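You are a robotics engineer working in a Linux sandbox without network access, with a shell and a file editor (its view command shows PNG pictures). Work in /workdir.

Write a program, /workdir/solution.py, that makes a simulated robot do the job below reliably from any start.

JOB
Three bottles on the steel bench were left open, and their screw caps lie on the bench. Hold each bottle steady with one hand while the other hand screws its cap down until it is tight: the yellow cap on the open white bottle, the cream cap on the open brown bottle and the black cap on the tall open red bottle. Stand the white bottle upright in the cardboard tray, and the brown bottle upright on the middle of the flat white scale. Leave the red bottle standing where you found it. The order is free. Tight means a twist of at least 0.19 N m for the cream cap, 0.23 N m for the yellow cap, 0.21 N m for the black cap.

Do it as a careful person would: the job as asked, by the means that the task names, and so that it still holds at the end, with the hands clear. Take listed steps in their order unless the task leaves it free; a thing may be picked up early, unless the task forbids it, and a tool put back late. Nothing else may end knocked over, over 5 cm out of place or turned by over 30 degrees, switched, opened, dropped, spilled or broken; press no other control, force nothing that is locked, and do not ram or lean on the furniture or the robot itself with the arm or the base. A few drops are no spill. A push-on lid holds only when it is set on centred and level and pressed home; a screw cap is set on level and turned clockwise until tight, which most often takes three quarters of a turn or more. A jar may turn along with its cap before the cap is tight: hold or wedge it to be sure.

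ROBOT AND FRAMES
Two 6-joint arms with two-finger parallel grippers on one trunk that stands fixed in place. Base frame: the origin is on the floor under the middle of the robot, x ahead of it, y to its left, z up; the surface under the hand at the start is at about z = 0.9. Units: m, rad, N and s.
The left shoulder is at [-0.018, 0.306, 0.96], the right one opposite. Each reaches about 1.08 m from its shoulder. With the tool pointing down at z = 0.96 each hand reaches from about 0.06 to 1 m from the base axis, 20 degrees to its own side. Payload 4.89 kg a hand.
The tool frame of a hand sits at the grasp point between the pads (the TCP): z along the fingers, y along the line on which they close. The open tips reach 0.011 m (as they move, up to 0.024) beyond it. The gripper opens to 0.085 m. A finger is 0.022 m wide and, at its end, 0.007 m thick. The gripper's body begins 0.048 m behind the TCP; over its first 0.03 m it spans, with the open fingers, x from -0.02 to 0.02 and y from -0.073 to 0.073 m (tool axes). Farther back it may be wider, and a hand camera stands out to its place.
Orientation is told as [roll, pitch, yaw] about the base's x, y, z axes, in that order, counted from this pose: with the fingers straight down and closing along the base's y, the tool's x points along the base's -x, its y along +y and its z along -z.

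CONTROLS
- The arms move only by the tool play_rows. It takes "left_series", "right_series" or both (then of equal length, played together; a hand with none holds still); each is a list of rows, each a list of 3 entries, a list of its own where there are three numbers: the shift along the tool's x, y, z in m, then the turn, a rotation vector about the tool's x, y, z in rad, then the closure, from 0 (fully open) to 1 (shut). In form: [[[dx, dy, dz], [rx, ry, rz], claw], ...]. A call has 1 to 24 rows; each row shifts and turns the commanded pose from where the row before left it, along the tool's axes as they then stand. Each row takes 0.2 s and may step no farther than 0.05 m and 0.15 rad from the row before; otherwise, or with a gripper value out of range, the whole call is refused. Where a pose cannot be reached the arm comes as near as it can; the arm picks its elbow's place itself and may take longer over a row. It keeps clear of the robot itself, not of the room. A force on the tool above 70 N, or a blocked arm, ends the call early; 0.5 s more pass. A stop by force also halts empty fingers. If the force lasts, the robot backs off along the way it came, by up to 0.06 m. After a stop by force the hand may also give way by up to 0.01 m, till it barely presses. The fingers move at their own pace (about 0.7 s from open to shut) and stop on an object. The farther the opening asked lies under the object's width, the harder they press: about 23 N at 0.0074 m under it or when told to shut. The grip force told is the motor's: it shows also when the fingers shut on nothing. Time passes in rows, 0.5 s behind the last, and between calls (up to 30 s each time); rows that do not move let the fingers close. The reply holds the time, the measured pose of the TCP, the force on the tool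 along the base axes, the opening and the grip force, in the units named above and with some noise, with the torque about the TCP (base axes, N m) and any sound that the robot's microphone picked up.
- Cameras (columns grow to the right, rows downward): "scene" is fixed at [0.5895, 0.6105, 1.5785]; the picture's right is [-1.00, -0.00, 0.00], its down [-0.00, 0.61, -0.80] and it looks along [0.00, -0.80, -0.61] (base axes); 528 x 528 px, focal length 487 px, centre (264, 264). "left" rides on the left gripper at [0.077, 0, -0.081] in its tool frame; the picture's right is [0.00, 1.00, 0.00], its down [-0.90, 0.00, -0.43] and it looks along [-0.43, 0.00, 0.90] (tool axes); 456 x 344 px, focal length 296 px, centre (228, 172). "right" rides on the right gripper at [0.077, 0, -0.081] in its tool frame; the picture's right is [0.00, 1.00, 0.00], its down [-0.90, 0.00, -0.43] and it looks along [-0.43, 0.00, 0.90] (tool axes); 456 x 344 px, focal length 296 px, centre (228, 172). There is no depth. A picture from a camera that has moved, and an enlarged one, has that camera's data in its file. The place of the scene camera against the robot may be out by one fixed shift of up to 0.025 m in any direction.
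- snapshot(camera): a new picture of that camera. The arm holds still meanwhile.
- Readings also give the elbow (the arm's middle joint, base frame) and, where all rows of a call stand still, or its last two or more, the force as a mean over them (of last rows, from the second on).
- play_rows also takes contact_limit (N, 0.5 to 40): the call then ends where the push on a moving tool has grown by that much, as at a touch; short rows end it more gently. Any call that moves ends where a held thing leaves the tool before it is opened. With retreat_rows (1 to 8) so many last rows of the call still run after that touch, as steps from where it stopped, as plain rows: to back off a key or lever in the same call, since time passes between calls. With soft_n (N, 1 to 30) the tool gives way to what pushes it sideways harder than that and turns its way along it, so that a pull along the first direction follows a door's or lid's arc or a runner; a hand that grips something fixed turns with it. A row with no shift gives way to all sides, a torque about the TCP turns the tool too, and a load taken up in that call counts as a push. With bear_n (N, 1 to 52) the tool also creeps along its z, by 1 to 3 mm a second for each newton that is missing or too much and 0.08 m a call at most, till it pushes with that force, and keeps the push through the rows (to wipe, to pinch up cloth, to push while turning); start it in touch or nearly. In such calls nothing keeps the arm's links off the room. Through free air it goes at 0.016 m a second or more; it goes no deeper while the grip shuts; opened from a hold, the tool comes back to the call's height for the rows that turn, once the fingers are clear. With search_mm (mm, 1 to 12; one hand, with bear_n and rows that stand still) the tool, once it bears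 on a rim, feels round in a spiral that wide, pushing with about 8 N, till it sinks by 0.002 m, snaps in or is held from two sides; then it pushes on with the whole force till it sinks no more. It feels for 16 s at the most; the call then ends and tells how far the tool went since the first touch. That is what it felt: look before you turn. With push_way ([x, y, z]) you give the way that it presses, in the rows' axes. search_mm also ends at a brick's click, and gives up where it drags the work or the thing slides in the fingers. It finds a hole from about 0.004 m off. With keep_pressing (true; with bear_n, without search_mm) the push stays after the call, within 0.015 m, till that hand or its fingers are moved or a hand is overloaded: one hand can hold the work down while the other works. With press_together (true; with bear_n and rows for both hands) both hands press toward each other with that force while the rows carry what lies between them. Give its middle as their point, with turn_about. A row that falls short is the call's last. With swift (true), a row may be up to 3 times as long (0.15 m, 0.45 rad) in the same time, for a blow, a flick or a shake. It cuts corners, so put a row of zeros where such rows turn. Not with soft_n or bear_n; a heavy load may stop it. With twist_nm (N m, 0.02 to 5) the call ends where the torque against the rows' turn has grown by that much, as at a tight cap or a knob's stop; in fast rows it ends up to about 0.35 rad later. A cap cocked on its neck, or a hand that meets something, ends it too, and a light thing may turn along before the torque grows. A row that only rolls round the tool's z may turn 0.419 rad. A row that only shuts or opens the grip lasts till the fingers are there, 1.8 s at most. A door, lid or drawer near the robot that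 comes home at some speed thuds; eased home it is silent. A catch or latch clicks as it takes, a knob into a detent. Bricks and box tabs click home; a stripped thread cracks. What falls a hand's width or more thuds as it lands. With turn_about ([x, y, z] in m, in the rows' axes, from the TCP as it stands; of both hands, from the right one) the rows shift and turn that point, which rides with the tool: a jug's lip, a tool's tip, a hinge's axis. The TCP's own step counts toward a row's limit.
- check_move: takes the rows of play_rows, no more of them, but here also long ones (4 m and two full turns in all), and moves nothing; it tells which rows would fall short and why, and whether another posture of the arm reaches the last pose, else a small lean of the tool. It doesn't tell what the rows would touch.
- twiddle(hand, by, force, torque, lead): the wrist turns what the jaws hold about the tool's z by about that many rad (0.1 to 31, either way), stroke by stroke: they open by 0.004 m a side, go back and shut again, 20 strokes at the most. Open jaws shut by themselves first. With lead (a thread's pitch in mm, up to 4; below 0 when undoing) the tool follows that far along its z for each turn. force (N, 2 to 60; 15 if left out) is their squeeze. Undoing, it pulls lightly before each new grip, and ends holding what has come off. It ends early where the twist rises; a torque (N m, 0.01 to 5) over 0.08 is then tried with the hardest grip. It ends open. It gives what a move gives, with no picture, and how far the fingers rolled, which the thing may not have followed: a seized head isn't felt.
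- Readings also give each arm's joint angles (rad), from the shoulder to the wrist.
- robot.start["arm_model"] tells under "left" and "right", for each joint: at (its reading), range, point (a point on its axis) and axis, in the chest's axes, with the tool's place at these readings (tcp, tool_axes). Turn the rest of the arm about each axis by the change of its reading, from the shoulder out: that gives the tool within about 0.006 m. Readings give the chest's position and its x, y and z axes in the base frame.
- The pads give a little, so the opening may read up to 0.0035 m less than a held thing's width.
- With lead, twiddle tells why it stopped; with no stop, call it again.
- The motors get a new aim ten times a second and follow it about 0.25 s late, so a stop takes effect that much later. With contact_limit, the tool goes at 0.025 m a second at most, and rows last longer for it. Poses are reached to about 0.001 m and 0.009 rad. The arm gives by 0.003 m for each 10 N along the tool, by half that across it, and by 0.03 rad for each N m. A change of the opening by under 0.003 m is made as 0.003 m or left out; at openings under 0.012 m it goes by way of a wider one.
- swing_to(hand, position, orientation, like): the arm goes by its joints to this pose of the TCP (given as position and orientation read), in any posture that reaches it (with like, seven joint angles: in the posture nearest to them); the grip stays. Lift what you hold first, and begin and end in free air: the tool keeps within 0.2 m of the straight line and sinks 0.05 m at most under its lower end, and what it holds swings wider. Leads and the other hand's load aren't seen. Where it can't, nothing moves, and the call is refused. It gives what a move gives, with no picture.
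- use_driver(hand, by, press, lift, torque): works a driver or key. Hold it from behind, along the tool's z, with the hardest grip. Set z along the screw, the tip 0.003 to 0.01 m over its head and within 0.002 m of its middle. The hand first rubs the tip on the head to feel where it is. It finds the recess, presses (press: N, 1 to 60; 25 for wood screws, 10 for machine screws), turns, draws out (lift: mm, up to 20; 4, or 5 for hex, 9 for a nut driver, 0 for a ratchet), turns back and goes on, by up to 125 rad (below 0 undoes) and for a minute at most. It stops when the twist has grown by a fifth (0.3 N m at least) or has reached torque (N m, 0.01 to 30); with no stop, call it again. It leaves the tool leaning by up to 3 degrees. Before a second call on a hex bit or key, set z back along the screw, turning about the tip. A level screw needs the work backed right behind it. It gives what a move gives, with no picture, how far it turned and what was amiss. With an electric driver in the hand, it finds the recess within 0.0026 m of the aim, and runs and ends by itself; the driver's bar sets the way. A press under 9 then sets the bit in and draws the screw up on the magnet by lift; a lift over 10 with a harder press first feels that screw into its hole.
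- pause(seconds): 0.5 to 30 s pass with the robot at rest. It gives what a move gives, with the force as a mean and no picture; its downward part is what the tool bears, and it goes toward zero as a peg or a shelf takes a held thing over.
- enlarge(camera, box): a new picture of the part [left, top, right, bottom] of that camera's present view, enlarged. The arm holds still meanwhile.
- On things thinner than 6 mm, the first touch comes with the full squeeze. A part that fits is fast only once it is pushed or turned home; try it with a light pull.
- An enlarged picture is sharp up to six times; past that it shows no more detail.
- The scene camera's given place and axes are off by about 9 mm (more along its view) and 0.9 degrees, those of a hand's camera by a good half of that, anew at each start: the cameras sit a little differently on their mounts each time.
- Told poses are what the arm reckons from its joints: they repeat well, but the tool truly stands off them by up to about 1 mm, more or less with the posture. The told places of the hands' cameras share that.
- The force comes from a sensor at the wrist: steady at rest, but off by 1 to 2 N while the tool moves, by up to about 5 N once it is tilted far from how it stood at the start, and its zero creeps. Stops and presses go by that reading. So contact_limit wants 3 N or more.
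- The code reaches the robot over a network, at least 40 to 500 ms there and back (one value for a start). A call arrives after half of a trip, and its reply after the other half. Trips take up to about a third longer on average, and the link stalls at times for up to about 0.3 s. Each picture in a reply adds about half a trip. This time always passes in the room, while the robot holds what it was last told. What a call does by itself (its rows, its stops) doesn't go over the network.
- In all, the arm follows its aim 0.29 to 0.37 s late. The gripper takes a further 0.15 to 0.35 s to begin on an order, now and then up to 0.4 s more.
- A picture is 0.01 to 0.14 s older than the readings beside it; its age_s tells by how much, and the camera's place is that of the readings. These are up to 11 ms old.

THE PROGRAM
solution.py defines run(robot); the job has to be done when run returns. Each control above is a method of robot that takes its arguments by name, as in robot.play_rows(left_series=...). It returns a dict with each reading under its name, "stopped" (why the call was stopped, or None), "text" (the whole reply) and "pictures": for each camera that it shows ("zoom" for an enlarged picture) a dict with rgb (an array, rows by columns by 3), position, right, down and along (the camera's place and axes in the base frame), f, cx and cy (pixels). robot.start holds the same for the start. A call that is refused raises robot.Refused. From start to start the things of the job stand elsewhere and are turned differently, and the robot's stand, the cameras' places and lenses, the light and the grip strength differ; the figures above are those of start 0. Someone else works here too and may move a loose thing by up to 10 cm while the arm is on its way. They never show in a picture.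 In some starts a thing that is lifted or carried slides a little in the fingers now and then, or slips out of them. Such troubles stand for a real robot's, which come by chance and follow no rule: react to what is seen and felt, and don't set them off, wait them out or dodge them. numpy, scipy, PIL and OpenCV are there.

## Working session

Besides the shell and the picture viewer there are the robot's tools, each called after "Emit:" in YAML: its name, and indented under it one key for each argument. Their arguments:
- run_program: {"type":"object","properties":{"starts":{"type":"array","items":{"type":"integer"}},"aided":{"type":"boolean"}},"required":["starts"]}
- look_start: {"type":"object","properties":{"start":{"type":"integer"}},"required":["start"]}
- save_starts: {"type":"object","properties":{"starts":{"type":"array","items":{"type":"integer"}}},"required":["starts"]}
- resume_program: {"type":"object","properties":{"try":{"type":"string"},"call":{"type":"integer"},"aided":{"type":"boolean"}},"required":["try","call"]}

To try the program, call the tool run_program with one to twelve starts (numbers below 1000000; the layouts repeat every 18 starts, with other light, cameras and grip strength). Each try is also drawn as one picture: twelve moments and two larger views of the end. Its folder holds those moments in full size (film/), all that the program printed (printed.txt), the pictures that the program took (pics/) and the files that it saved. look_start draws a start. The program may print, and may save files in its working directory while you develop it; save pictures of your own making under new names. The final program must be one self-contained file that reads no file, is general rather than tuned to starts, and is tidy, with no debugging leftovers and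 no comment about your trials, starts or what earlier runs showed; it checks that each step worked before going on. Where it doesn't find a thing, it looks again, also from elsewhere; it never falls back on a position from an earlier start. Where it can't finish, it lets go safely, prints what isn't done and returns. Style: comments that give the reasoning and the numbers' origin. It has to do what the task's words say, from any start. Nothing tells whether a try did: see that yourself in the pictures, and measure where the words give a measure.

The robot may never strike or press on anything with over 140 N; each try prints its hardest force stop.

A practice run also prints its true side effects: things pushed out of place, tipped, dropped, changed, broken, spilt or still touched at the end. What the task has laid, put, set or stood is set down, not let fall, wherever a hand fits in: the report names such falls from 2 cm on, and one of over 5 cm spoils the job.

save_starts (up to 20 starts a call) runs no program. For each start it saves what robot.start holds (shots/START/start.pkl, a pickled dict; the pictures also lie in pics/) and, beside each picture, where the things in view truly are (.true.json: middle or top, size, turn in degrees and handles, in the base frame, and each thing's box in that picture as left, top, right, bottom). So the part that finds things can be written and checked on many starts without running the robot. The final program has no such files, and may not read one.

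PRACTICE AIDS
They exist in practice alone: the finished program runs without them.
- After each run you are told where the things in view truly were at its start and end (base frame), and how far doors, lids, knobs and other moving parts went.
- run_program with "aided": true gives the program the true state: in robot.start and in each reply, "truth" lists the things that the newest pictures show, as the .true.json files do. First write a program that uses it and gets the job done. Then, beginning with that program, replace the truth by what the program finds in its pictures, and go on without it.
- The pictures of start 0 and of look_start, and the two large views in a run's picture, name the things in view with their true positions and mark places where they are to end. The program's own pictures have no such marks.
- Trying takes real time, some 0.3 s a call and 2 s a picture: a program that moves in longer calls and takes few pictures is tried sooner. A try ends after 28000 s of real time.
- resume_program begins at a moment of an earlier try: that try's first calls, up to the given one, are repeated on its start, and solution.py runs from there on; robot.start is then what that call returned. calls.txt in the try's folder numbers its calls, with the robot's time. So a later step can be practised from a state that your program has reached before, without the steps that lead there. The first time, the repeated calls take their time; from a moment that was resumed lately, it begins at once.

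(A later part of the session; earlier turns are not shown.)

```bash
cd /workdir; cat dev/p1_geom.py dev/p2_vision.py
```

```text
"""Screw the caps onto three bottles with two hands, and stand two of the bottles in their places.

For each bottle one hand fetches the cap and the other takes hold of the body. The first hand
feels the cap onto the neck and turns it until its wrist reads more than the twist asked for.
The bottle is then carried low to its place, set down by touch and looked at. Everything is
found in the hand cameras' pictures, by fitting the known outline of each thing to the edges.
A step that doesn't work out raises a Setback; the hands then let go safely, the bench is
looked over again and the job goes on from what is seen.

Two kinds of arrays run through the program, both in the base frame, in m and rad:
  pose   (x, y, z, yaw, lean) of a hand's TCP. At lean 0 the fingers point down; a positive lean
         swings them up toward the heading that the yaw gives. They always close on a level line.
  place  (x, y, yaw, foot, tilt) of a thing: the middle of its foot, that point's height over the
         bench, and how far its top is tipped toward the yaw's heading (0 for one that stands).
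"""
import contextlib
import functools
import itertools
from collections import namedtuple

import cv2
import numpy as np
from scipy import ndimage, optimize
from scipy.spatial import ConvexHull
from scipy.spatial.distance import cdist
from scipy.spatial.transform import Rotation

# ---------------------------------------------------------------------------------------------
# The things and the robot
# ---------------------------------------------------------------------------------------------

BENCH = 0.9  # height of the bench top, as the job gives it
QUARTER = np.pi / 2

# Sizes as measured on the things. radius and thin are half the body's two widths (only the red
# bottle is flat) and neck is the neck's radius. outline wraps the bottle in upright prisms
# (top, half length, half width) that the arms keep clear of. tight is the job's twist in N m.
Bottle = namedtuple("Bottle", "cap goal height radius thin neck outline")
Cap = namedtuple("Cap", "height radius tight")
BOTTLES = {
    "white": Bottle("yellow", "tray", 0.197, 0.034, 0.034, 0.0122,
                    ((0.155, 0.034, 0.034), (0.175, 0.027, 0.027), (0.200, 0.015, 0.015))),
    "brown": Bottle("cream", "scale", 0.185, 0.034, 0.034, 0.012,
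                    ((0.142, 0.034, 0.034), (0.164, 0.028, 0.028), (0.188, 0.015, 0.015))),
    "red": Bottle("black", None, 0.266, 0.056, 0.029, 0.015,
                  ((0.195, 0.056, 0.029), (0.225, 0.049, 0.027), (0.238, 0.032, 0.022),
                   (0.269, 0.019, 0.019))),
}
CAPS = {"yellow": Cap(0.022, 0.015, 0.23), "cream": Cap(0.019, 0.015, 0.19),
        "black": Cap(0.028, 0.0185, 0.21)}
LOOSE = BOTTLES | CAPS
TITLES = ({name: f"the {name} bottle" for name in BOTTLES} | {name: f"the {name} cap" for name in CAPS}
          | {"tray": "the tray", "scale": "the scale"})
TRAY_HALF, TRAY_RIM, TRAY_FLOOR = (0.0825, 0.12), 0.055, 0.004
# The scale's place is the middle of its weighing plate, which lies PAN_SHIFT behind the middle
# of its case because the display takes up the front.
SCALE_HALF, SCALE_TOP, PAN_SHIFT = (0.11, 0.085), 0.018, 0.018

# From the robot's description: the full opening, the hand camera's place in the tool frame, and
# the tool's axes at orientation zero.
OPEN = 0.085
CAMERA = np.array([0.077, 0.0, -0.081])
FINGERS_DOWN = np.diag([-1.0, 1.0, -1.0])


def wrap(angle):
    return (angle + np.pi) % (2 * np.pi) - np.pi


def heading(yaw):
    return np.array([np.cos(yaw), np.sin(yaw)])


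def apart(a, b):
    """Distance along the bench between two places, poses or points."""
    return float(np.linalg.norm(a[:2] - b[:2]))


def frames(poses):
    """The tool's x, y and z axes, as columns, for one pose or many."""
    poses = np.asarray(poses, float)
    (cy, sy), (cl, sl) = heading(poses[..., 3]), heading(poses[..., 4])
    x = np.stack([-cy * cl, -sy * cl, -sl], -1)
    y = np.stack([-sy, cy, 0 * cy], -1)
    z = np.stack([cy * sl, sy * sl, -cl], -1)
    return np.stack([x, y, z], -1)


def shifted(pose, up=0.0, back=0.0):
    return pose + [*(-back * heading(pose[3])), up, 0, 0]


def withdrawn(pose, by):
    """The pose drawn back along the fingers."""
    return pose - [*(by * frames(pose)[:, 2]), 0, 0]


def placed(points, place):
    """Points of a thing, given from its foot with z along its axis, in the base frame."""
    x, y, yaw, foot, tilt = place
    (cy, sy), (ct, st) = heading(yaw), heading(tilt)
    return points @ np.array([[ct * cy, ct * sy, -st], [-sy, cy, 0], [st * cy, st * sy, ct]]) + (x, y, BENCH + foot)


def on_axis(place, height):
    return placed(np.array([0, 0, height]), place)


def through(point, height, yaw, tilt):
    """The place of a thing whose axis, at this height over its foot, passes through the point."""
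    x, y, foot = point - on_axis((0, 0, yaw, 0, tilt), height)
    return np.array([x, y, yaw, foot, tilt])


def hand_balls(width):
    """Balls (x, y, z, radius in the tool frame) that fill out a hand at this opening.

    The fingers and the body's front follow the robot's description; the knuckles, the camera
    with its bracket, the plug opposite and the wrist are measured on pictures of the hand.
    """
    # The fingers swing on links, so their tips reach farther as they close.
    half, tip = width / 2, np.interp(width, (0.0, 0.03, 0.045, 0.068, OPEN), (0.024, 0.0235, 0.022, 0.017, 0.011))
    balls = [(0, 0, -0.09, 0.03), (0.081, 0, -0.099, 0.021), (0.052, 0, -0.114, 0.012)]
    balls += [(0, 0, -back, 0.041) for back in np.arange(0.125, 0.28, 0.03)]
    for side in (-1, 1):
        balls += [(0, side * (half + 0.015), tip - 0.056, 0.018),
                  (0, side * (0.036 + 0.45 * half), -0.058, 0.019),
                  (0, side * (0.048 + 0.12 * half), -0.078, 0.02),
                  (0, side * 0.018, -0.068, 0.021),
                  (-0.041, side * 0.008, -0.096, 0.016), (-0.041, side * 0.008, -0.112, 0.016)]
    balls += [(0, side * (half + 0.004), tip - back, 0.011) for side in (-1, 1) for back in (0.011, 0.024, 0.037)]
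    return np.array(balls)


def load_balls(name, place, pose):
    """Balls in the tool frame that fill out a thing which a hand at this pose takes from this place."""
    thing = LOOSE[name]
    if name in CAPS:
        balls = [(0, 0, thing.height / 2, thing.radius)]
    else:
        # A stack of balls up the body, and a wreath of small ones for the rim of the foot.
        thin, columns = thing.thin, {thing.thin - thing.radius, thing.radius - thing.thin}
        balls = [(x, 0, z, thin) for x in columns for z in np.arange(thin, thing.height - thin, 0.03)]
        balls += [(*((thin - 0.008) * heading(way) + (x, 0)), 0.008, 0.008)
                  for x in columns for way in np.arange(8) * np.pi / 4]
    balls = np.array(balls)
    return np.column_stack([(placed(balls[:, :3], place) - pose[:3]) @ frames(pose), balls[:, 3]])


class Linkage:
    """Where an arm's links lie for a pose of its hand, since the robot doesn't mind the room.

    The shoulder pans, the next three joints bend in one upright plane with the elbow up, and two
    more point and roll the tool, so there is a closed form. The lengths come from arm_model.
    """

    # In what balls() returns, the arm's balls come first, then the hand's with the six of the
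    # finger ends last, then the load's.
    FOREARM, ARM = slice(8, 17), 22
    BULKY = ARM + len(hand_balls(OPEN)) - 6

    def __init__(self, model, chest):
        point, axis = np.array(model["point"]), np.array(model["axis"])
        tool_z = np.array(model["tool_axes"][2])
        across = axis[1]

        def between(a, b, way):
            return np.linalg.norm(np.cross(point[a] - point[b], way))

        self.base = point[0] + chest
        self.upper, self.fore = between(3, 1, across), between(4, 3, across)
        self.offset = (point[5] - point[0]) @ across
        self.wrist = between(6, 5, tool_z)
        self.tool = (np.array(model["tcp"]) - point[5]) @ tool_z

    def pan(self, wrist_xy):
        """The heading of the arm's plane, and how far out in that plane the wrist stands."""
        way = np.asarray(wrist_xy) - self.base[:2]
        out = np.sqrt(np.maximum((way ** 2).sum(-1) - self.offset ** 2, 1e-6))
        return np.arctan2(way[..., 1], way[..., 0]) - np.arctan2(self.offset, out), out

    def balls(self, poses, shape):
        """Centres and radii of balls that fill out arm and hand, and each pose's slack in m."""
        poses = np.atleast_2d(poses)
        axes = frames(poses)
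        z = axes[:, :, 2]
        centre = poses[:, :3] - self.tool * z
        pan, out = self.pan(centre[:, :2])
        ahead = np.stack([np.cos(pan), np.sin(pan), 0 * pan], -1)
        across = np.stack([-np.sin(pan), np.cos(pan), 0 * pan], -1)
        link = np.cross(z, across)
        bend = np.linalg.norm(link, axis=1)
        link /= np.maximum(bend, 1e-6)[:, None]
        knee = centre - self.wrist * link
        side = self.offset * across
        wrist = knee - side
        r, h = ((wrist - self.base) * ahead).sum(1), wrist[:, 2] - self.base[2]
        span = np.hypot(r, h)
        rise = np.arctan2(h, r) + np.arccos(np.clip(
            (self.upper ** 2 + span ** 2 - self.fore ** 2) / (2 * self.upper * span), -1, 1))
        elbow = self.base + self.upper * (np.cos(rise)[:, None] * ahead + np.outer(np.sin(rise), (0, 0, 1)))
        # The slack is the nearest of the arm's limits: stretched, folded, the tool along the
        # bending axes, and the last joint 0.09 rad short of its stop. Angles count 0.3 m a rad.
        slack = np.minimum.reduce([self.upper + self.fore - span, span - 0.2, out - 0.2,
                                   (bend - 0.3) * 0.3, (2.96 - np.abs(poses[:, 3] - pan)) * 0.3])
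        # Radii of the upper arm, the forearm and the wrist's housings, measured on pictures.
        parts = [(self.base + side + (elbow - self.base) * t, 0.062) for t in np.linspace(0.2, 1, 6)]
        parts += [(elbow + side / 2, 0.062), (elbow, 0.062)]
        parts += [(elbow + (wrist - elbow) * t, 0.045) for t in np.linspace(0.125, 1, 8)]
        parts += [(wrist - 0.025 * np.sign(self.offset) * across, 0.045),
                  (wrist + side / 3, 0.043), (wrist + side * 2 / 3, 0.043)]
        parts += [(knee + link * t, 0.045) for t in (-0.025, 0.015, 0.055)]
        centres = np.concatenate([np.stack([p for p, _ in parts], 1),
                                  poses[:, None, :3] + np.einsum("nij,mj->nmi", axes, shape[:, :3])], 1)
        return centres, np.concatenate([[radius for _, radius in parts], shape[:, 3]]), slack


def prisms(name, place):
    """A thing as upright prisms on the bench: (x, y, yaw, half length, half width, corner radius, top)."""
    x, y, yaw, foot, tilt = place
    if tilt:
        thing = LOOSE[name]
        top = max(foot, on_axis(place, 0.8 * thing.height)[2] - BENCH) + thing.radius
        return [(*on_axis(place, thing.height / 2)[:2], yaw, thing.height / 2, thing.radius, 0.0, top)]
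    if name in BOTTLES:
        return [(x, y, yaw, a, b, b if a == b else 0.02, foot + top) for top, a, b in BOTTLES[name].outline]
    if name in CAPS:
        radius = CAPS[name].radius
        return [(x, y, yaw, radius, radius, radius, foot + CAPS[name].height)]
    if name == "scale":  # its button stands 3 mm proud and must not be pressed
        return [(*(place[:2] - PAN_SHIFT * heading(yaw)), yaw, *SCALE_HALF, 0.02, SCALE_TOP + 0.003)]
    a, b = TRAY_HALF
    walls = [(*(place[:2] + side * a * heading(yaw)), yaw, 0.003, b) for side in (-1, 1)]
    walls += [(*(place[:2] + side * b * heading(yaw + QUARTER)), yaw, a, 0.003) for side in (-1, 1)]
    return [(*wall, 0.0, TRAY_RIM) for wall in walls]


def distance(points, solids):
    """How far each point is from the nearest prism; below zero inside one."""
    least = np.full(points.shape[:-1], 1.0)
    for x, y, yaw, a, b, corner, top in solids:
        dx, dy = points[..., 0] - x, points[..., 1] - y
        u = np.abs(dx * np.cos(yaw) + dy * np.sin(yaw)) - a + corner
        v = np.abs(dy * np.cos(yaw) - dx * np.sin(yaw)) - b + corner
        flat = np.hypot(np.maximum(u, 0), np.maximum(v, 0)) + np.minimum(np.maximum(u, v), 0) - corner
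        high = points[..., 2] - BENCH - top
        least = np.minimum(least, np.hypot(np.maximum(flat, 0), np.maximum(high, 0))
                           + np.minimum(np.maximum(flat, high), 0))
    return least


def outside(name, place, xy):
    """How far points lie outside the tray's or the scale's rectangle; below zero within it."""
    half, shift = (TRAY_HALF, 0.0) if name == "tray" else (SCALE_HALF, PAN_SHIFT)
    local = (xy - place[:2]) @ heading(place[2] + np.array([0, QUARTER])) + (shift, 0)
    return (np.abs(local) - half).max(-1)


# ---------------------------------------------------------------------------------------------
# Finding things in one picture
# ---------------------------------------------------------------------------------------------

# Each thing as convex parts, measured on pictures of it. A part is a list of level rings in mm:
# (height, radius), or (height, half length, half width, power), where power 2 is an ellipse and
# a high power a rectangle. The tray counts as a block, since only its outer edges are used.
SHAPES = {
    "white": [[(0, 28), (4, 31.7), (12, 34.4), (100, 34.2), (115, 27)],
              [(115, 26), (129, 33.2), (153, 32.5), (165, 25), (175, 14)], [(175, 13), (197, 12.7)]],
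    "brown": [[(0, 28), (12, 34), (130, 33.5), (135, 32), (148, 28), (158, 21), (167, 13)], [(167, 12), (185, 12)]],
    "red": [[(0, 55, 24, 3), (25, 56, 29, 3.2), (179, 56, 29, 3), (194, 51.5, 28, 3), (220, 41, 24.5, 2.6), (238, 18)],
            [(238, 15), (266, 14.7)]],
    "yellow": [[(0, 15), (22, 15)]],
    "cream": [[(0, 15), (19, 15)]],
    "black": [[(0, 18.3), (28, 18.3)]],
    "tray": [[(0, 82.5, 120, 200), (55, 82.5, 120, 200)]],
    "scale": [[(13, 110, 85, 12), (18, 109, 85, 12)]],
}
# Each thing's colour, and discs (height, radius in mm) inside it that look mostly that colour
# from any side. For the bottles they lie above the labels.
PATCHES = {
    "white": ("pale", (110, 27), (145, 31), (170, 16)),
    "brown": ("brown", (115, 32), (145, 29), (175, 12)),
    "red": ("red", (150, 32), (190, 30), (225, 22)),
    "yellow": ("yellow", (18, 15)),
    "cream": ("pale", (16, 15)),
    "black": ("black", (20, 18)),
    "tray": ("card", (30, 100)),
    "scale": ("pale", (18, 90)),
}
NOT_ROUND = ("red", "tray", "scale")
# The edges of a finger's pad that its own camera sees: ends (x, y, z) in mm in the tool frame,
# with y counted outward from the open jaw's face, measured on pictures of the open hand.
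PAD_EDGES = np.array([[(11, 1.25, 7), (11, 1.25, -27.6)], [(11, 6.45, 7), (11, 6.45, -27.6)],
                      [(11, 1.25, 7), (11, 6.45, 7)], [(7.6, 1.25, -27.6), (7.6, 6.45, -27.6)]])

# match runs up to 1 for an outline that has a clean edge all round, and seen is the share of the
< truncated lines 297-307 >
...+ 0.5) * np.pi / 24).T
    flat = np.sign(circle) * np.abs(circle) ** (2 / power) * (a, b or a)
    return np.column_stack([flat, np.full(48, height)]) / 1000


def convex_parts(name, capped=False):
    parts = [np.vstack([ring(*sizes) for sizes in part]) for part in SHAPES[name]]
    if capped:  # the top of a cap that is on stands 4 mm over the bottle's mouth
        cap = BOTTLES[name].cap
        parts.append(convex_parts(cap)[0] + [0, 0, BOTTLES[name].height + 0.004 - CAPS[cap].height])
    if name == "scale":
        parts[0] -= [PAN_SHIFT, 0, 0]
    return parts


def ramp(value, zero, one):
    return np.clip((value - zero) / (one - zero), 0, 1)


class View:
    """A hand camera's picture, with its edges, its colours and what of the robot hides it.

    A mount is how the camera sits off its told place: a shift and a rotation vector, in its axes.
    """

    def __init__(self, picture, mount, balls):
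        self.told = np.array(picture["position"]), np.array([picture[key] for key in ("right", "down", "along")])
        self.focal = picture["f"]
        self.centre = np.array([picture["cx"], picture["cy"]]) - 0.5  # OpenCV counts from a pixel's middle
        self.size = np.array(picture["rgb"].shape[1::-1])
        self.aim(mount)
        # The balls of the camera's own housing would hide everything.
        self.balls = balls[np.linalg.norm(balls[:, :3] - self.eye, axis=1) > balls[:, 3] + 0.025]
        rgb = cv2.GaussianBlur(picture["rgb"].astype(np.float32), (0, 0), 0.8)
        self.edges = self.edge_map(rgb)
        self.colours = self.colour_maps(rgb)

    def aim(self, mount):
        position, axes = self.told
        self.eye = position + mount[:3] @ axes
        self.axes = Rotation.from_rotvec(mount[3:]).as_matrix() @ axes

    @staticmethod
    def edge_map(rgb):
        """For each pixel, the cosine and sine of twice the edge's direction, times its weight.

        The doubled angle makes dark on light and light on dark alike. The weight is taken against
        the strongest edge nearby and against the grain, so that the light doesn't matter and a
        black cap on the dark bench counts nearly as much as a white one.
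        """
        root = np.sqrt(rgb + 8)  # evens out the grain between dark and light
        grey = root.mean(2, keepdims=True)
        layers = np.dstack([grey, 1.5 * cv2.GaussianBlur(root - grey, (0, 0), 0.7)])
        gx, gy = (cv2.Sobel(layers, cv2.CV_32F, dx, 1 - dx) for dx in (1, 0))
        xx, yy, xy = (gx * gx).sum(2), (gy * gy).sum(2), (gx * gy).sum(2)
        strongest = cv2.dilate(xx + yy, np.ones((5, 5))) + 3 * np.median(xx + yy)
        return np.dstack([xx - yy, 2 * xy]) / strongest[..., None]

    @staticmethod
    def colour_maps(rgb):
        """How much each pixel is of each colour, from 0 to 1.

        Logarithms of the channels' ratios don't change with the brightness. The ramps bracket the
        things' colours widely enough for a colour cast; they only propose, and the outline decides.
        """
        r, g, b = np.log(rgb + 8).transpose(2, 0, 1)
        red, yellow, light = r - g, g - b, (r + g + b) / 3
        around = np.log(cv2.medianBlur(np.exp(light).clip(0, 255).astype(np.uint8), 151).astype(np.float32))
        return {"yellow": ramp(yellow, 0.12, 0.3) * ramp(red / np.maximum(yellow, 0.1), 0.35, 0.22),
                "card": ramp(yellow, 0.12, 0.28) * ramp(np.abs(red / np.maximum(yellow, 0.1) - 0.55), 0.4, 0.27),
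                "red": ramp(red - 2 * yellow, 0.12, 0.35) * ramp(red, 0.1, 0.25) * ramp(light, 3.3, 3.8),
                "brown": ramp(red - 0.7 * yellow, 0.03, 0.2) * ramp(light, 4.2, 3.8),
                "pale": ramp(np.maximum(red, yellow), 0.3, 0.2) * ramp(light, 4.5, 4.95),
                "black": ramp(light - around, 0.3, -0.2) * ramp(np.maximum(red, yellow / 2), 0.25, 0.12)}

    def project(self, points):
        local = (points - self.eye) @ self.axes.T
        return self.centre + self.focal * local[..., :2] / np.maximum(local[..., 2:], 0.01)

    def read(self, image, points):
        return cv2.remap(image, self.project(points).astype(np.float32), None, cv2.INTER_LINEAR)

    def shows(self, points, solids):
        """Which points are in the picture, with neither the robot nor a prism in front of them."""
        pixels = self.project(points)
        rays, centres = points - self.eye, self.balls[:, :3] - self.eye
        along = np.clip(rays @ centres.T / (rays ** 2).sum(1, keepdims=True), 0, 1)
        clear = np.linalg.norm(along[..., None] * rays[:, None] - centres, axis=2) > self.balls[:, 3]
        steps = points - np.linspace(0.02, 0.7, 14)[:, None, None] * rays
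        low, high = steps.min((0, 1), initial=9), steps.max((0, 1), initial=-9)
        solids = [solid for solid in solids if np.linalg.norm(np.clip(solid[:2], low[:2], high[:2]) - solid[:2])
                  < np.hypot(*solid[3:5]) and BENCH + solid[6] > low[2]]
        return (((pixels > 2) & (pixels < self.size - 3)).all(1) & clear.all(1)
                & (distance(steps, solids) > -0.002).all(0))

    def outline(self, parts, place):
        """About 100 points along a thing's outline and top rim, and the outline's normals there."""
        parts = [placed(part, place) for part in parts]
        top = parts[-1][-48:]
        if (self.eye - top[0]) @ (on_axis(place, 1) - on_axis(place, 0)) > 0.05:
            parts.append(top)
        hulls = [ConvexHull(self.project(part)) for part in parts]
        spacing = max(hull.area for hull in hulls) / 100  # a flat hull's "area" is its perimeter
        points, normals = [], []
        for part, hull in zip(parts, hulls):
            corners = np.append(hull.vertices, hull.vertices[0])
            sides = np.diff(hull.points[corners], axis=0)
            run = np.append(0, np.cumsum(np.linalg.norm(sides, axis=1)))
            marks = np.arange(spacing / 2, run[-1], spacing)
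            spots = np.column_stack([np.interp(marks, run, part[corners, k]) for k in range(3)])
            pixels = self.project(spots)
            outer = np.ones(len(marks), bool)
            for other in hulls:
                if other is not hull and part is not top:
                    outer &= (pixels @ other.equations[:, :2].T + other.equations[:, 2]).max(1) > 0.3
            points.append(spots[outer])
            normals.append(np.arctan2(-sides[:, 0], sides[:, 1])[np.searchsorted(run, marks) - 1][outer])
        return np.vstack(points), np.concatenate(normals)

    def match(self, edges, points, normals, shifts):
        """For each shift of the points, the sum of the edges under them that run along the outline."""
        x, y, depth = (np.float32(self.axes @ (points - self.eye).T)[:, None]
                       + np.float32(self.axes @ shifts.T)[:, :, None])
        scale, centre = np.float32(self.focal) / np.maximum(depth, 0.01), np.float32(self.centre)
        under = cv2.remap(edges, centre[0] + x * scale, centre[1] + y * scale, cv2.INTER_LINEAR)
        return under.reshape(len(shifts), -1) @ np.float32(heading(2 * normals).T.ravel())

    def candidates(self, name, tilt, centre, reach, solids):
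        """Spots within reach of the centre where the thing's colour shows in its size, the best first."""
        colour, *discs = PATCHES[name]
        if tilt and name in BOTTLES:
            discs = [(34, 30)]  # the axis of a lying bottle is one radius up
        cell = 0.003 if name in CAPS else 0.006
        ticks = np.arange(-reach - 0.1, reach + 0.1, cell)
        grid = np.stack(np.meshgrid(centre[0] + ticks, centre[1] + ticks, [BENCH]), -1)[:, :, 0]
        score = 0
        for height, radius in np.array(discs) / 1000:
            # In a plan of the picture at the disc's height, the disc is round and of its true size.
            plan = self.read(self.colours[colour], grid + [0, 0, height])
            span = int(1.6 * radius / cell) + 1
            out = np.hypot(*np.mgrid[-span:span + 1, -span:span + 1]) * cell / radius
            inner, outer = out < 0.9, (out > 1.25) & (out < 1.6)
            score += cv2.filter2D(plan, -1, inner / inner.sum() - 0.5 * outer / outer.sum()) / len(discs)
        wanted = (score > 0.15) & (np.linalg.norm(grid[..., :2] - centre[:2], axis=2) <= reach)
        if name in CAPS and wanted.any():
            # Shadows and glare on the steel share the caps' colours, but lack their round rim.
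            rim = self.project(grid[wanted][:, None] + ring(*SHAPES[name][0][-1])[::3])
            runs = np.roll(rim, 1, 1) - np.roll(rim, -1, 1)
            normals = 2 * np.arctan2(-runs[..., 0], runs[..., 1])
            edges = np.vstack([cv2.remap(self.edges, rows.astype(np.float32), None, cv2.INTER_LINEAR)
                               for rows in np.array_split(rim, 1 + len(rim) // 30000)])  # remap's limit
            score[wanted] = (edges[..., 0] * np.cos(normals) + edges[..., 1] * np.sin(normals)).mean(1)
        score[~wanted] = 0
        peaks = (score == ndimage.maximum_filter(score, 9)) & (score > 0.1)
        spots = grid[peaks][np.argsort(-score[peaks])]
        return spots[self.shows(spots + [0, 0, discs[0][0] / 1000], solids), :2]

    def fit(self, name, parts, place, solids, reach, yaws):
        """Slide and turn the thing on the bench, from coarse to fine, until its outline matches best."""
        pixel = np.linalg.norm(placed(parts[-1], place).mean(0) - self.eye) / self.focal
        middle, best = parts[-1][-1, 2] / 2, UNSEEN
        for half, step, turns in ((max(reach, 6 * pixel), max(reach / 60, 1.5 * pixel), yaws - place[2]),
                                  (4 * pixel, 0.7 * pixel, np.radians(np.arange(-4, 5))),
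                                  (0.6 * pixel, 0.15 * pixel, np.radians((-0.5, 0, 0.5)))):
            ticks = np.arange(-round(half / step), round(half / step) + 1) * step
            shifts = np.stack(np.meshgrid(ticks, ticks, [0.0]), -1).reshape(-1, 3)
            sightings = []
            for turn in turns if name in NOT_ROUND or place[4] else [0.0]:
                turned = through(on_axis(place, middle), middle, place[2] + turn, place[4])
                points, normals = self.outline(parts, turned)
                seen = self.shows(points, solids)
                if seen.mean() < 0.3:
                    continue
                # A part of an outline matches by chance more easily, so the root marks it down.
                points, normals = points[seen], normals[seen]
                match = self.match(self.edges, points, normals, shifts) / (len(seen) * np.sqrt(seen.mean()))
                shift = shifts[match.argmax()]
                sightings.append(Sighting(turned + [*shift, 0, 0], match.max(), seen.mean(), points + shift, normals))
            best = best_of(sightings)
            if best is UNSEEN:
                return UNSEEN
            place = best.place
        return best if self.filled(name, place, solids) > 0.2 else UNSEEN

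    def filled(self, name, place, solids):
        """How much of the thing's colour there is where it would stand."""
        colour, *discs = PATCHES[name]
        points = placed(np.vstack([ring(height, share * radius)[::4] for height, radius in discs
                                   for share in (0.3, 0.7)]), place)
        seen = self.shows(points, solids)
        return self.read(self.colours[colour], points[None])[0] @ seen / (seen.sum() + 1)

    def held_tilt(self, parts, pivot, height, yaw):
        """How far a bottle that was taken at this height has turned between the pads, which are at the pivot."""
        play = np.array([(*(side * heading(yaw + QUARTER) + fore * heading(yaw)), 0)
                         for side in (-0.001, 0, 0.001) for fore in (-0.002, 0, 0.002)])
        tilts = np.radians(np.arange(-40, 41, 2))
        scores = np.zeros(len(tilts))
        for (index, tilt), slid in itertools.product(enumerate(tilts), (0, 0.01, 0.02, 0.03, 0.04)):
            points, normals = self.outline(parts, through(pivot, height + slid, yaw, tilt))
            seen = self.shows(points, [])
            if seen.any():
                match = self.match(self.edges, points[seen], normals[seen], play).max() / (seen.sum() + 10)
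                scores[index] = max(scores[index], match)
        # Up to 6 degrees are harmless, and turning a bottle that hangs straight would tip it
        # over, so a larger tilt has to match clearly better.
        straight = scores[np.abs(tilts) < np.radians(7)].max()
        return tilts[scores.argmax()] if scores.max() > straight + 0.05 else 0.0

    def pad_offset(self, pose, axes, width, earlier):
        """The camera's shift on its mount, from where the open pads show in this and an earlier view.

        The pads stay put in both pictures while the bench behind them changes, so the sum of the
        two brings them out. The search goes 14 mm to each side and twice that along the view,
        about three times the error that the robot's description gives.
        """
        lines = np.array([[(x, side * (width / 2 + y), z) for x, y, z in line]
                          for line in PAD_EDGES / 1000 for side in (-1, 1)]) @ axes.T + pose[:3]
        points = np.linspace(lines[:, 0], lines[:, 1], 10)[1:-1].reshape(-1, 3)
        runs = np.diff(self.project(lines), axis=1)[:, 0]
        normals = np.tile(np.arctan2(-runs[:, 0], runs[:, 1]), 8)
        offset, edges = np.zeros(3), self.edges + earlier.edges
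        for count, step in ((24, 0.0006), (5, 0.00015)):
            ticks = np.arange(-count, count + 1) * step
            offsets = offset + np.stack(np.meshgrid(ticks, ticks, 2 * ticks), -1)
            match = np.array([self.match(edges, points, normals, -sheet.reshape(-1, 3) @ self.axes)
                              for sheet in offsets])
            offset = offsets.reshape(-1, 3)[match.argmax()]
        return offset


def turned_mount(looks, mount):
    """The camera's turn on its mount, and the thing's x and y, from two looks at it from opposite sides.

    A turn of the camera throws the two sightings apart in opposite ways, so it can be solved for.
    It is taken about the pads, since their place in the picture is already right.
    """
    pads = np.array([0, 0.029, 0.092])  # the middle of PAD_EDGES in the camera's axes
    marks = [view.project(sighting.points) for view, sighting in looks]

    def turned(guess):
        turn = np.append(guess[:2], 0)
        return np.append(pads - Rotation.from_rotvec(-turn).apply(pads - mount[:3]), turn)

    def misfit(guess):
        errors = []
        for (view, sighting), pixels in zip(looks, marks):
            view.aim(turned(guess))
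            off = view.project(sighting.points + [*(guess[2:] - sighting.place[:2]), 0]) - pixels
            errors.append((off * heading(sighting.normals).T).sum(1))
        return np.concatenate(errors)

    solved = optimize.least_squares(misfit, [0, 0, *looks[0][1].place[:2]], x_scale=0.01).x
    return turned(solved), solved[2:]
```

```bash
cd /workdir; sed -n 36,54p dev/p2_vision.py; cat dev/p3_motion.py dev/p3b_eyes.py
```

```text
# with y counted outward from the open jaw's face, measured on pictures of the open hand.
PAD_EDGES = np.array([[(11, 1.25, 7), (11, 1.25, -27.6)], [(11, 6.45, 7), (11, 6.45, -27.6)],
                      [(11, 1.25, 7), (11, 6.45, 7)], [(7.6, 1.25, -27.6), (7.6, 6.45, -27.6)]])

# match runs up to 1 for an outline that has a clean edge all round, and seen is the share of the
# outline that is in view. points and normals are that part: base frame, and angles in the picture.
Sighting = namedtuple("Sighting", "place match seen points normals")
UNSEEN = Sighting(np.zeros(5), 0.0, 0.0, None, None)


def best_of(sightings):
    return max(sightings, key=lambda sighting: sighting.match, default=UNSEEN)


def ring(height, a, b=None, power=2):
    circle = heading((np.arange(48) + 0.5) * np.pi / 24).T
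    flat = np.sign(circle) * np.abs(circle) ** (2 / power) * (a, b or a)
    return np.column_stack([flat, np.full(48, height)]) / 1000



# ---------------------------------------------------------------------------------------------
# Moving the arms clear of everything
# ---------------------------------------------------------------------------------------------

class Setback(Exception):
    """A step did not work out, so the job has to look again and plan anew."""


def sample(path, step, turn):
    """Poses along straight legs through the path, at most step (m) and turn (rad) apart."""
    poses = [np.asarray(path[0], float)]
    for a, b in itertools.pairwise(np.asarray(path, float)):
        count = max(np.linalg.norm(b[:3] - a[:3]) / step, np.linalg.norm(b[3:] - a[3:]) / turn, 1)
        poses.extend(np.linspace(a, b, int(np.ceil(count)) + 1)[1:])
    return np.array(poses)


NO_LOAD = np.zeros((0, 4))


class Hand:
    """One hand's latest readings, its camera's mount and what it holds."""

    def __init__(self, name, start):
        self.name = name
        self.linkage = Linkage(start["arm_model"][name], np.array(start["chest position"]))
        self.side = np.sign(self.linkage.base[1])
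        self.claw = 0.0
        self.mount, self.calibrated = np.zeros(6), False
        self.read(start)
        self.take(None)

    def read(self, reply):
        position = np.array(reply[f"{self.name}_position"])
        self.axes = Rotation.from_euler("xyz", reply[f"{self.name}_orientation"]).as_matrix() @ FINGERS_DOWN
        _, y, z = self.axes.T
        # The yaw is kept within half a turn of the arm's plane, as the last joint's angle is, so
        # that a straight leg between two poses never runs through that joint's stop.
        pan = self.facing(position - self.linkage.tool * z)
        yaw = pan + wrap(np.arctan2(-y[0], y[1]) - pan)
        self.pose = np.array([*position, yaw, np.arctan2(z[:2] @ heading(yaw), -z[2])])
        self.width = reply[f"{self.name}_gripper_width"]
        self.twist = reply[f"{self.name}_moment"][2]

    def take(self, name, load=NO_LOAD):
        """Note what the fingers have closed on. A thing that is only steadied is no load."""
        self.holds, self.load, self.taken_at = name, load, (self.pose, self.width)

    def still_holds(self):
        # Sliding along a bottle changes the opening by a tenth; on the neck it is half as wide.
        return self.holds is not None and abs(self.width / self.taken_at[1] - 1) < 0.15

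    def check_hold(self):
        if self.holds and not self.still_holds():
            raise Setback(f"{TITLES[self.holds]} has left the fingers")

    def shape(self):
        return np.vstack([hand_balls(self.width), self.load])

    def balls(self):
        return self.linkage.balls(self.pose, self.shape())

    def facing(self, xy):
        """The yaw at which the hand, reaching for this spot, has its last joint in the middle."""
        return float(self.linkage.pan(xy[:2])[0])


class Rig:
    """Both arms, and the things on the bench that they have to keep clear of."""

    # Things are known to about 3 mm, so no plan comes nearer than TIGHTEST. A way that stays
    # ROOMY off everything is as good as any.
    TIGHTEST = 0.005
    ROOMY = 0.045

    def __init__(self, robot):
        self.robot = robot
        self.hands = [Hand(name, robot.start) for name in ("left", "right")]
        self.places = {}
        self.turned = {}  # for each bottle whose cap is on, how far that has been turned
        self.fence = []

    def other(self, hand):
        return self.hands[1 - self.hands.index(hand)]

    def call(self, control, **options):
        try:
            reply = getattr(self.robot, control)(**options)
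        except self.robot.Refused as refusal:
            raise Setback(f"{control} was refused: {refusal}") from refusal
        if "left_position" in reply:
            for hand in self.hands:
                hand.read(reply)
        return reply

    def play(self, hand, rows, **options):
        """Play any number of rows, 24 a call; tell why they were stopped, if they were."""
        for first in range(0, len(rows), 24):
            reply = self.call("play_rows", **{f"{hand.name}_series": rows[first:first + 24]}, **options)
            if reply["stopped"]:
                return reply["stopped"]
        return None

    @staticmethod
    def rows(hand, poses):
        axes = frames(poses)
        axes[0] = hand.axes  # so that the first row also takes out any sideways tilt
        return [[(a.T @ (q[:3] - p[:3])).tolist(), Rotation.from_matrix(a.T @ b).as_rotvec().tolist(), hand.claw]
                for p, q, a, b in zip(poses, poses[1:], axes, axes[1:])]

    def reaches(self, hand, path):
        """Ask the robot whether it can follow the path, thinned out to the 24 rows of one call."""
        step = 0.1
        while len(poses := sample([hand.pose, *path], step, 3 * step)) > 25:
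            step *= 1.2
        reply = self.call("check_move", **{f"{hand.name}_series": self.rows(hand, poses)})
        return "fall short" not in reply["text"]

    def move(self, hand, *path, step=0.04, turn=0.14, **options):
        """Follow the path in rows just under the limits. With no stop asked for, the hand has to arrive."""
        poses = sample([hand.pose, *path], step, turn)
        stopped = self.play(hand, self.rows(hand, poses), **options)
        miss = np.abs(hand.pose - poses[-1])
        if not options and (miss[:3].max() > 0.006 or miss[3:].max() > 0.05):  # six times the arm's own error
            raise Setback(f"the {hand.name} hand fell short" + (f" ({stopped})" if stopped else ""))
        return stopped

    def settle(self, hand, pose):
        """One move ends about 1 mm and 0.01 rad off; where that matters, go again."""
        for _ in range(3):
            self.move(hand, pose, step=0.02)
            if np.linalg.norm((hand.pose - pose) * (1, 1, 1, 0, 0.1)) < 0.0007:
                break

    def jaws(self, hand, width):
        hand.claw = float(np.clip(1 - width / OPEN, 0, 1))
        self.play(hand, [[[0, 0, 0], [0, 0, 0], hand.claw]])

    def shut_on(self, hand, name, width):
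        """Shut the fingers and check by the opening that they have the thing. The pads give up to 3.5 mm."""
        self.jaws(hand, 0)
        if abs(hand.width - width) > (0.003 if name in CAPS else 0.006):
            raise Setback(f"the fingers did not close on {TITLES[name]}")

    def on_bench(self):
        """All things but those that a hand carries and the caps that are on."""
        taken = [hand.holds for hand in self.hands if hand.load.size] + [BOTTLES[name].cap for name in self.turned]
        return [name for name in (*BOTTLES, "tray", "scale", *CAPS) if name not in taken]

    def solids(self, ignore=()):
        return [solid for name in self.on_bench() if name in self.places and name not in ignore
                for solid in prisms(name, self.places[name])]

    def fence_in(self):
        """Wall off what stands around the job's things and isn't looked for.

        Equipment and the wall begin right behind the tray and the scale, and there is a shelf to
        one side and a charger to the other. Blocks 2 m wide and high keep the arms from going more
        than 9 cm past the farthest thing's middle, or 27 and 35 cm past the outer ones, except
        over the front of the bench. The back one only ever gives way.
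        """
        xy = np.array([place[:2] for place in self.places.values()])
        (near, right), (far, left) = xy.min(0), xy.max(0)
        blocks = [(x, y, 0.0, 1.0, 1.0, 0.0, 2.0) for x, y in (
            (far + 1.09, 0.0), (near + 1.13, left + 1.27), (near + 1.13, right - 1.35))]
        self.fence = [max(blocks[0], self.fence[0]), *self.fence[1:]] if self.fence else blocks

    def room(self, hand, poses, shape=None, ignore=(), partner=None):
        """For each pose, the least gap in m to the things, the bench, the other arm and the arm's own limits.

        shape is the hand's balls and partner the other arm's, where they are not to be taken as
        they are now; an empty partner leaves that arm out.
        """
        shape = hand.shape() if shape is None else shape
        partner = self.other(hand).balls() if partner is None else partner
        poses, linkage = np.asarray(poses, float), hand.linkage
        centres, radii, slack = linkage.balls(poses.reshape(-1, 5), shape)
        gaps = distance(centres, self.solids(ignore) + self.fence) - radii
        # Finger ends and loads may come down to the bench. Its height is known exactly, so a gap
        # to it is worth 12 mm more than one to a thing.
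        gaps[:, :linkage.BULKY] = np.minimum(gaps, centres[..., 2] - radii - BENCH + 0.012)[:, :linkage.BULKY]
        if partner:
            for ball, radius in zip(partner[0][0], partner[1]):
                gaps = np.minimum(gaps, cdist(centres.reshape(-1, 3), [ball]).reshape(gaps.shape) - radii - radius)
        # The robot itself stops where the camera comes within about 2 cm of the forearm.
        forearm, body = linkage.FOREARM, slice(linkage.ARM, linkage.BULKY)
        own = np.linalg.norm(centres[:, forearm, None] - centres[:, None, body], axis=-1)
        own = (own - radii[forearm, None] - radii[body]).min((1, 2))
        return np.minimum.reduce([gaps.min(1), 2 * slack, 3 * (own - 0.021)]).reshape(poses.shape[:-1])

    def cost(self, hand, path, **options):
        """A path's length, weighed up to 40 times where it is tight. One that starts too tight may only ease."""
        poses = sample(path, 0.025, 0.15)
        room = self.room(hand, poses, **options)
        if room.min() < min(self.TIGHTEST, room[0] - 0.001):
            return np.inf
        steps = np.linalg.norm(np.diff(poses, axis=0) * (1, 1, 1, 0.15, 0.15), axis=1)
        return float(steps @ (1 + 40 * np.maximum(0, 1 - room[1:] / self.ROOMY) ** 2))

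    def way(self, hand, goal, then=()):
        """The best path to the goal: straight, or over the bottles' tops and drawn in toward the shoulder."""
        start = hand.pose
        paths = [[start, goal]]
        for high, inward in itertools.product((0.0, 1.17, 1.23, 1.29, 1.36), (0.0, 0.15, 0.3)):
            first, last = start.copy(), goal.copy()
            first[2] = last[2] = max(high, start[2], goal[2])
            ends = [np.append(p[:2] + inward * (hand.linkage.base[:2] - p[:2]), p[2:]) for p in (first, last)]
            middle = (ends[0] + ends[1]) / 2
            paths += [[start, *ends, goal], [start, first, middle, last, goal],
                      [start, first, ends[1], goal], [start, ends[0], last, goal]]
        costs = np.array([self.cost(hand, path) for path in paths])
        for index in np.unique(costs.round(3), return_index=True)[1][:5]:
            if costs[index] < np.inf and self.reaches(hand, [*paths[index][1:], *then]):
                return paths[index][1:]
        return None

    def travel(self, hand, goal):
        path = self.way(hand, goal)
        if path is None:
            raise Setback(f"the {hand.name} hand has no clear way")
        self.move(hand, *path)

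    def park(self, hand):
        """Put the hand high up on its own side, out of the other arm's way."""
        rest = np.array([0.38, hand.side * 0.42, 1.3, 0.0, 0.0])
        if np.abs(hand.pose - rest).max() > 0.02:
            self.travel(hand, rest)


# ---------------------------------------------------------------------------------------------
# Keeping track of where things are
# ---------------------------------------------------------------------------------------------

# The match from which a sighting counts: between what the thing's own outline and what clutter
# scores in a picture from above. It is lower for the dark things, as the bench is dark too.
SURE = {"white": 0.45, "brown": 0.36, "red": 0.45, "tray": 0.47, "scale": 0.47,
        "yellow": 0.5, "cream": 0.48, "black": 0.4}
FAINT = 0.72  # this share of it is enough to confirm a thing where it is expected
MOVED = 0.025  # two views differ by up to 1 cm, so a shift this large means that the thing was moved
WORKPLACE, WORKPLACE_RADIUS = np.array([0.72, 0.0]), 0.62  # all of the bench that the hands reach
# Where the left hand looks over the bench from (x, y, yaw, lean), 44 cm up; mirrored for the
# right one. The later ones see what the bottles hide from the first.
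VANTAGES = ((0.58, 0.22, -0.12, 0.0), (0.36, 0.22, 0.0, 0.0), (0.5, 0.02, -0.6, 0.15),
            (0.45, 0.38, -0.5, 0.3), (0.45, 0.3, 0.4, 0.1))
HOVER = 0.075  # the TCP's height over a bottle's mouth from which the camera sees it past a held cap
# The tilts at which a fallen thing comes to lie: flat, or with its shoulder on the tray's rim.
LYING = {name: (QUARTER,) for name in CAPS} | {"white": (QUARTER, 1.3), "brown": (QUARTER,), "red": ()}


def mouth(name, place):
    return on_axis(place, BOTTLES[name].height)


class Eyes(Rig):
    """Looks with the hand cameras and keeps the places up to date."""

    def __init__(self, robot):
        super().__init__(robot)
        self.unseen = set()  # what the last survey missed
        self.upset = set()  # what may have fallen over in a setback

    def view(self, hand, picture=None):
        picture = picture or self.call("snapshot", camera=hand.name)["pictures"][hand.name]
        arms = []
        for arm in self.hands:  # a held cap hides things, whereas a held bottle is there to be seen
            centres, radii, _ = arm.linkage.balls(arm.pose, arm.shape() if arm.holds in CAPS else hand_balls(arm.width))
            arms.append(np.column_stack([centres[0], radii]))
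        return View(picture, hand.mount, np.vstack(arms))

    def sight(self, poses, point, ignore):
        """For each pose, by how much the camera's line of sight to the point clears the other things."""
        eyes = poses[:, :3] + frames(poses) @ CAMERA
        return distance(np.linspace(eyes, np.broadcast_to(point, eyes.shape), 8), self.solids(ignore)).min(0)

    def resting(self, name, xy, yaw=0.0, tilt=0.0):
        """The place of a thing that has its middle over this spot, on whatever is there."""
        if name not in LOOSE:
            return np.array([*xy[:2], yaw, 0.0, 0.0])
        thing = LOOSE[name]
        floor = max((height for base, height in (("tray", TRAY_FLOOR), ("scale", SCALE_TOP))
                     if base in self.places and outside(base, self.places[base], xy[:2]) < 0), default=0.0)
        foot = xy[:2] - thing.height / 2 * np.sin(tilt) * heading(yaw)
        raised = 0.75 * thing.height * max(0.0, -np.cos(tilt))  # a bottle that lies head down rests on its shoulder
        return np.array([*foot, yaw, floor + thing.radius * abs(np.sin(tilt)) + raised, tilt])

    def fit(self, view, name, xy, reach, yaws, tilt):
        place = self.resting(name, xy, yaws.mean(), tilt)
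        return view.fit(name, convex_parts(name, name in self.turned), place, self.solids([name]), reach, yaws)

    def refit(self, view, name):
        """The best sighting within 12 mm and 8 degrees of the known place. A lying bottle may be propped up."""
        place, turns = self.places[name], np.radians((-8, -4, 0, 4, 8))
        xy = on_axis(place, LOOSE[name].height / 2) if name in LOOSE else place
        tilts = place[4] + turns if place[4] and name in BOTTLES else place[4:]
        return best_of(self.fit(view, name, xy, 0.012, place[2] + turns, tilt) for tilt in tilts)

    def find(self, view, name, centre, reach):
        """The best sighting within reach of the centre; of an upset thing also lying near its last place."""
        # With each tilt goes how far the colour can mislead: a cap's rim pins it down, whereas a
        # bottle may cover the middle of its goal, and a lying one shows its colour at either end.
        searches = [(0.0, centre, reach, 0.0 if name in CAPS else 0.04 if name in BOTTLES else 0.075)]
        if name in self.upset and name in self.places:
            searches += [(tilt, self.places[name], 0.3, 0.012 if name in CAPS else 0.07) for tilt in LYING[name]]
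        return best_of(self.fit(view, name, xy, leeway, np.radians(np.arange(-86.25, 270 if tilt else 90, 7.5)), tilt)
                       for tilt, centre, reach, leeway in searches
                       for xy in view.candidates(name, tilt, centre, reach, self.solids([name]))[:4])

    def go_to_look(self, hand, pose):
        try:
            self.travel(hand, pose)
        except Setback:
            self.park(self.other(hand))
            self.travel(hand, pose)

    def view_from(self, hand, vantage):
        x, y, yaw, lean = vantage
        with contextlib.suppress(Setback):
            self.go_to_look(hand, np.array([x, hand.side * y, 1.34, hand.side * yaw, lean]))
        return self.view(hand)

    def first_views(self):
        """The start's pictures and one more for each hand, with the cameras' shifts taken out."""
        views = [self.view(hand, self.robot.start["pictures"][hand.name]) for hand in self.hands]
        for hand, earlier in zip(self.hands, views[:]):
            views.append(self.view_from(hand, VANTAGES[0]))
            hand.mount[:3] = views[-1].pad_offset(hand.pose, hand.axes, hand.width, earlier)
            for view in (earlier, views[-1]):
                view.aim(hand.mount)
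        return views

    def survey(self, views=None):
        """Look for everything afresh, from one vantage after another until nothing is missing."""
        best = {}
        for vantage in VANTAGES:
            views = views or [self.view_from(hand, vantage) for hand in self.hands]
            for name, view in itertools.product(self.on_bench(), views):
                sighting = self.find(view, name, WORKPLACE, WORKPLACE_RADIUS)
                if name in self.places:  # a thing that is partly covered is easier to confirm than to find
                    sighting = best_of([sighting, self.refit(view, name)])
                if sighting.match > best.get(name, SURE[name]):
                    best[name], self.places[name] = sighting.match, sighting.place
            self.unseen, views = set(self.on_bench()) - set(best), None
            if not self.unseen:
                break
        if self.places:
            self.fence_in()

    def locate(self, view, name, enough):
        """Refit a thing; if that matches less than enough, search as far as someone may have moved it."""
        place, sighting = self.places[name], self.refit(view, name)
        if sighting.match >= enough:
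            return sighting
        rival = self.find(view, name, place, 0.13)
        # Among the many places searched, clutter may outdo a dim thing by a little. So a rival
        # has to be better by a margin, which is in full from 4 cm off.
        return rival if rival.match > sighting.match + min(0.12, 3 * apart(rival.place, place)) else sighting

    def notice(self, view, targets):
        """Update the targets' places, and any other's that has plainly moved; tell the largest shift."""
        # A level view tells depth too poorly for a search; it can only confirm.
        from_above = view.axes[2, 2] < -0.4
        farthest = 0.0
        for name in sorted(self.places.keys() & self.on_bench() if from_above else targets, key=list(SURE).index):
            enough = SURE[name] * (1 if name in targets else FAINT) if from_above else 0.0
            sighting = self.locate(view, name, enough)
            shift = apart(sighting.place, self.places[name])
            if name in targets and sighting.match < SURE[name] * (FAINT if shift < MOVED else 1):
                raise Setback(f"{TITLES[name]} is not where it was")
            if name in targets or (shift > MOVED and sighting.match > 1.15 * SURE[name] and sighting.seen > 0.7):
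                self.places[name], farthest = sighting.place, max(farthest, shift)
                self.unseen.discard(name)
        self.fence_in()
        return farthest

    def look(self, hand, *targets):
        return self.notice(self.view(hand), targets)

    def watch(self, *targets):
        """Go and look at things from high up, and again from elsewhere if they are hidden or have moved."""
        hands = sorted(self.hands, key=lambda hand: apart(self.places[targets[0]], hand.linkage.base))
        for aside, hand in itertools.product((0.0, 0.5, -0.5), hands):
            # The hand stays 15 cm short, or within its easy reach of 62 cm, and leans so that the
            # camera, which is 7 cm behind it, 50 cm up and looks 0.45 rad ahead, aims at the thing.
            xy = self.places[targets[0]][:2]
            way = xy - hand.linkage.base[:2]
            bearing, off = np.arctan2(way[1], way[0]) + aside, max(0.15, np.linalg.norm(way) - 0.62)
            lean = max(0.0, np.arctan2(off + 0.07, 0.5) - 0.45)
            with contextlib.suppress(Setback):
                self.go_to_look(hand, np.array([*(xy - off * heading(bearing)), 1.33, bearing, lean]))
                if self.look(hand, *targets) < MOVED:
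                    return
        raise Setback(f"{' and '.join(TITLES[name] for name in targets)} cannot be made out")

    def hovering(self, hand, name, turns):
        """Poses over a bottle's mouth at these turns of the hand, and the room and sight that each has."""
        top = mouth(name, self.places[name])
        poses = np.array([[*top[:2], top[2] + HOVER, hand.facing(top) + turn, 0] for turn in turns])
        return poses, np.minimum(self.room(hand, poses), self.sight(poses, top, [name])).clip(max=0.03)

    def calibrate(self, hand, name):
        """Once for each hand, look at a bottle from opposite sides to learn how the camera is turned.

        A cap has only about 2 mm of play over a neck, which half a degree would use up.
        """
        for _ in range(0 if hand.calibrated else 3):
            turns = np.linspace(-1.0, 1.0, 9)
            sides = [self.hovering(hand, name, turns + side * QUARTER) for side in (-1, 1)]
            index = (np.minimum(sides[0][1], sides[1][1]) - 0.003 * np.abs(turns)).argmax()
            looks = []
            for poses, _ in sides:
                self.travel(hand, poses[index])
                view = self.view(hand)
                if self.notice(view, [name]) > 0.014:  # more than a turned camera can explain
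                    break
                looks.append((view, self.refit(view, name)))
            if len(looks) == 2 and all(sighting.match for _, sighting in looks):
                hand.mount, self.places[name][:2] = turned_mount(looks, hand.mount)
                hand.calibrated = True
                return
```

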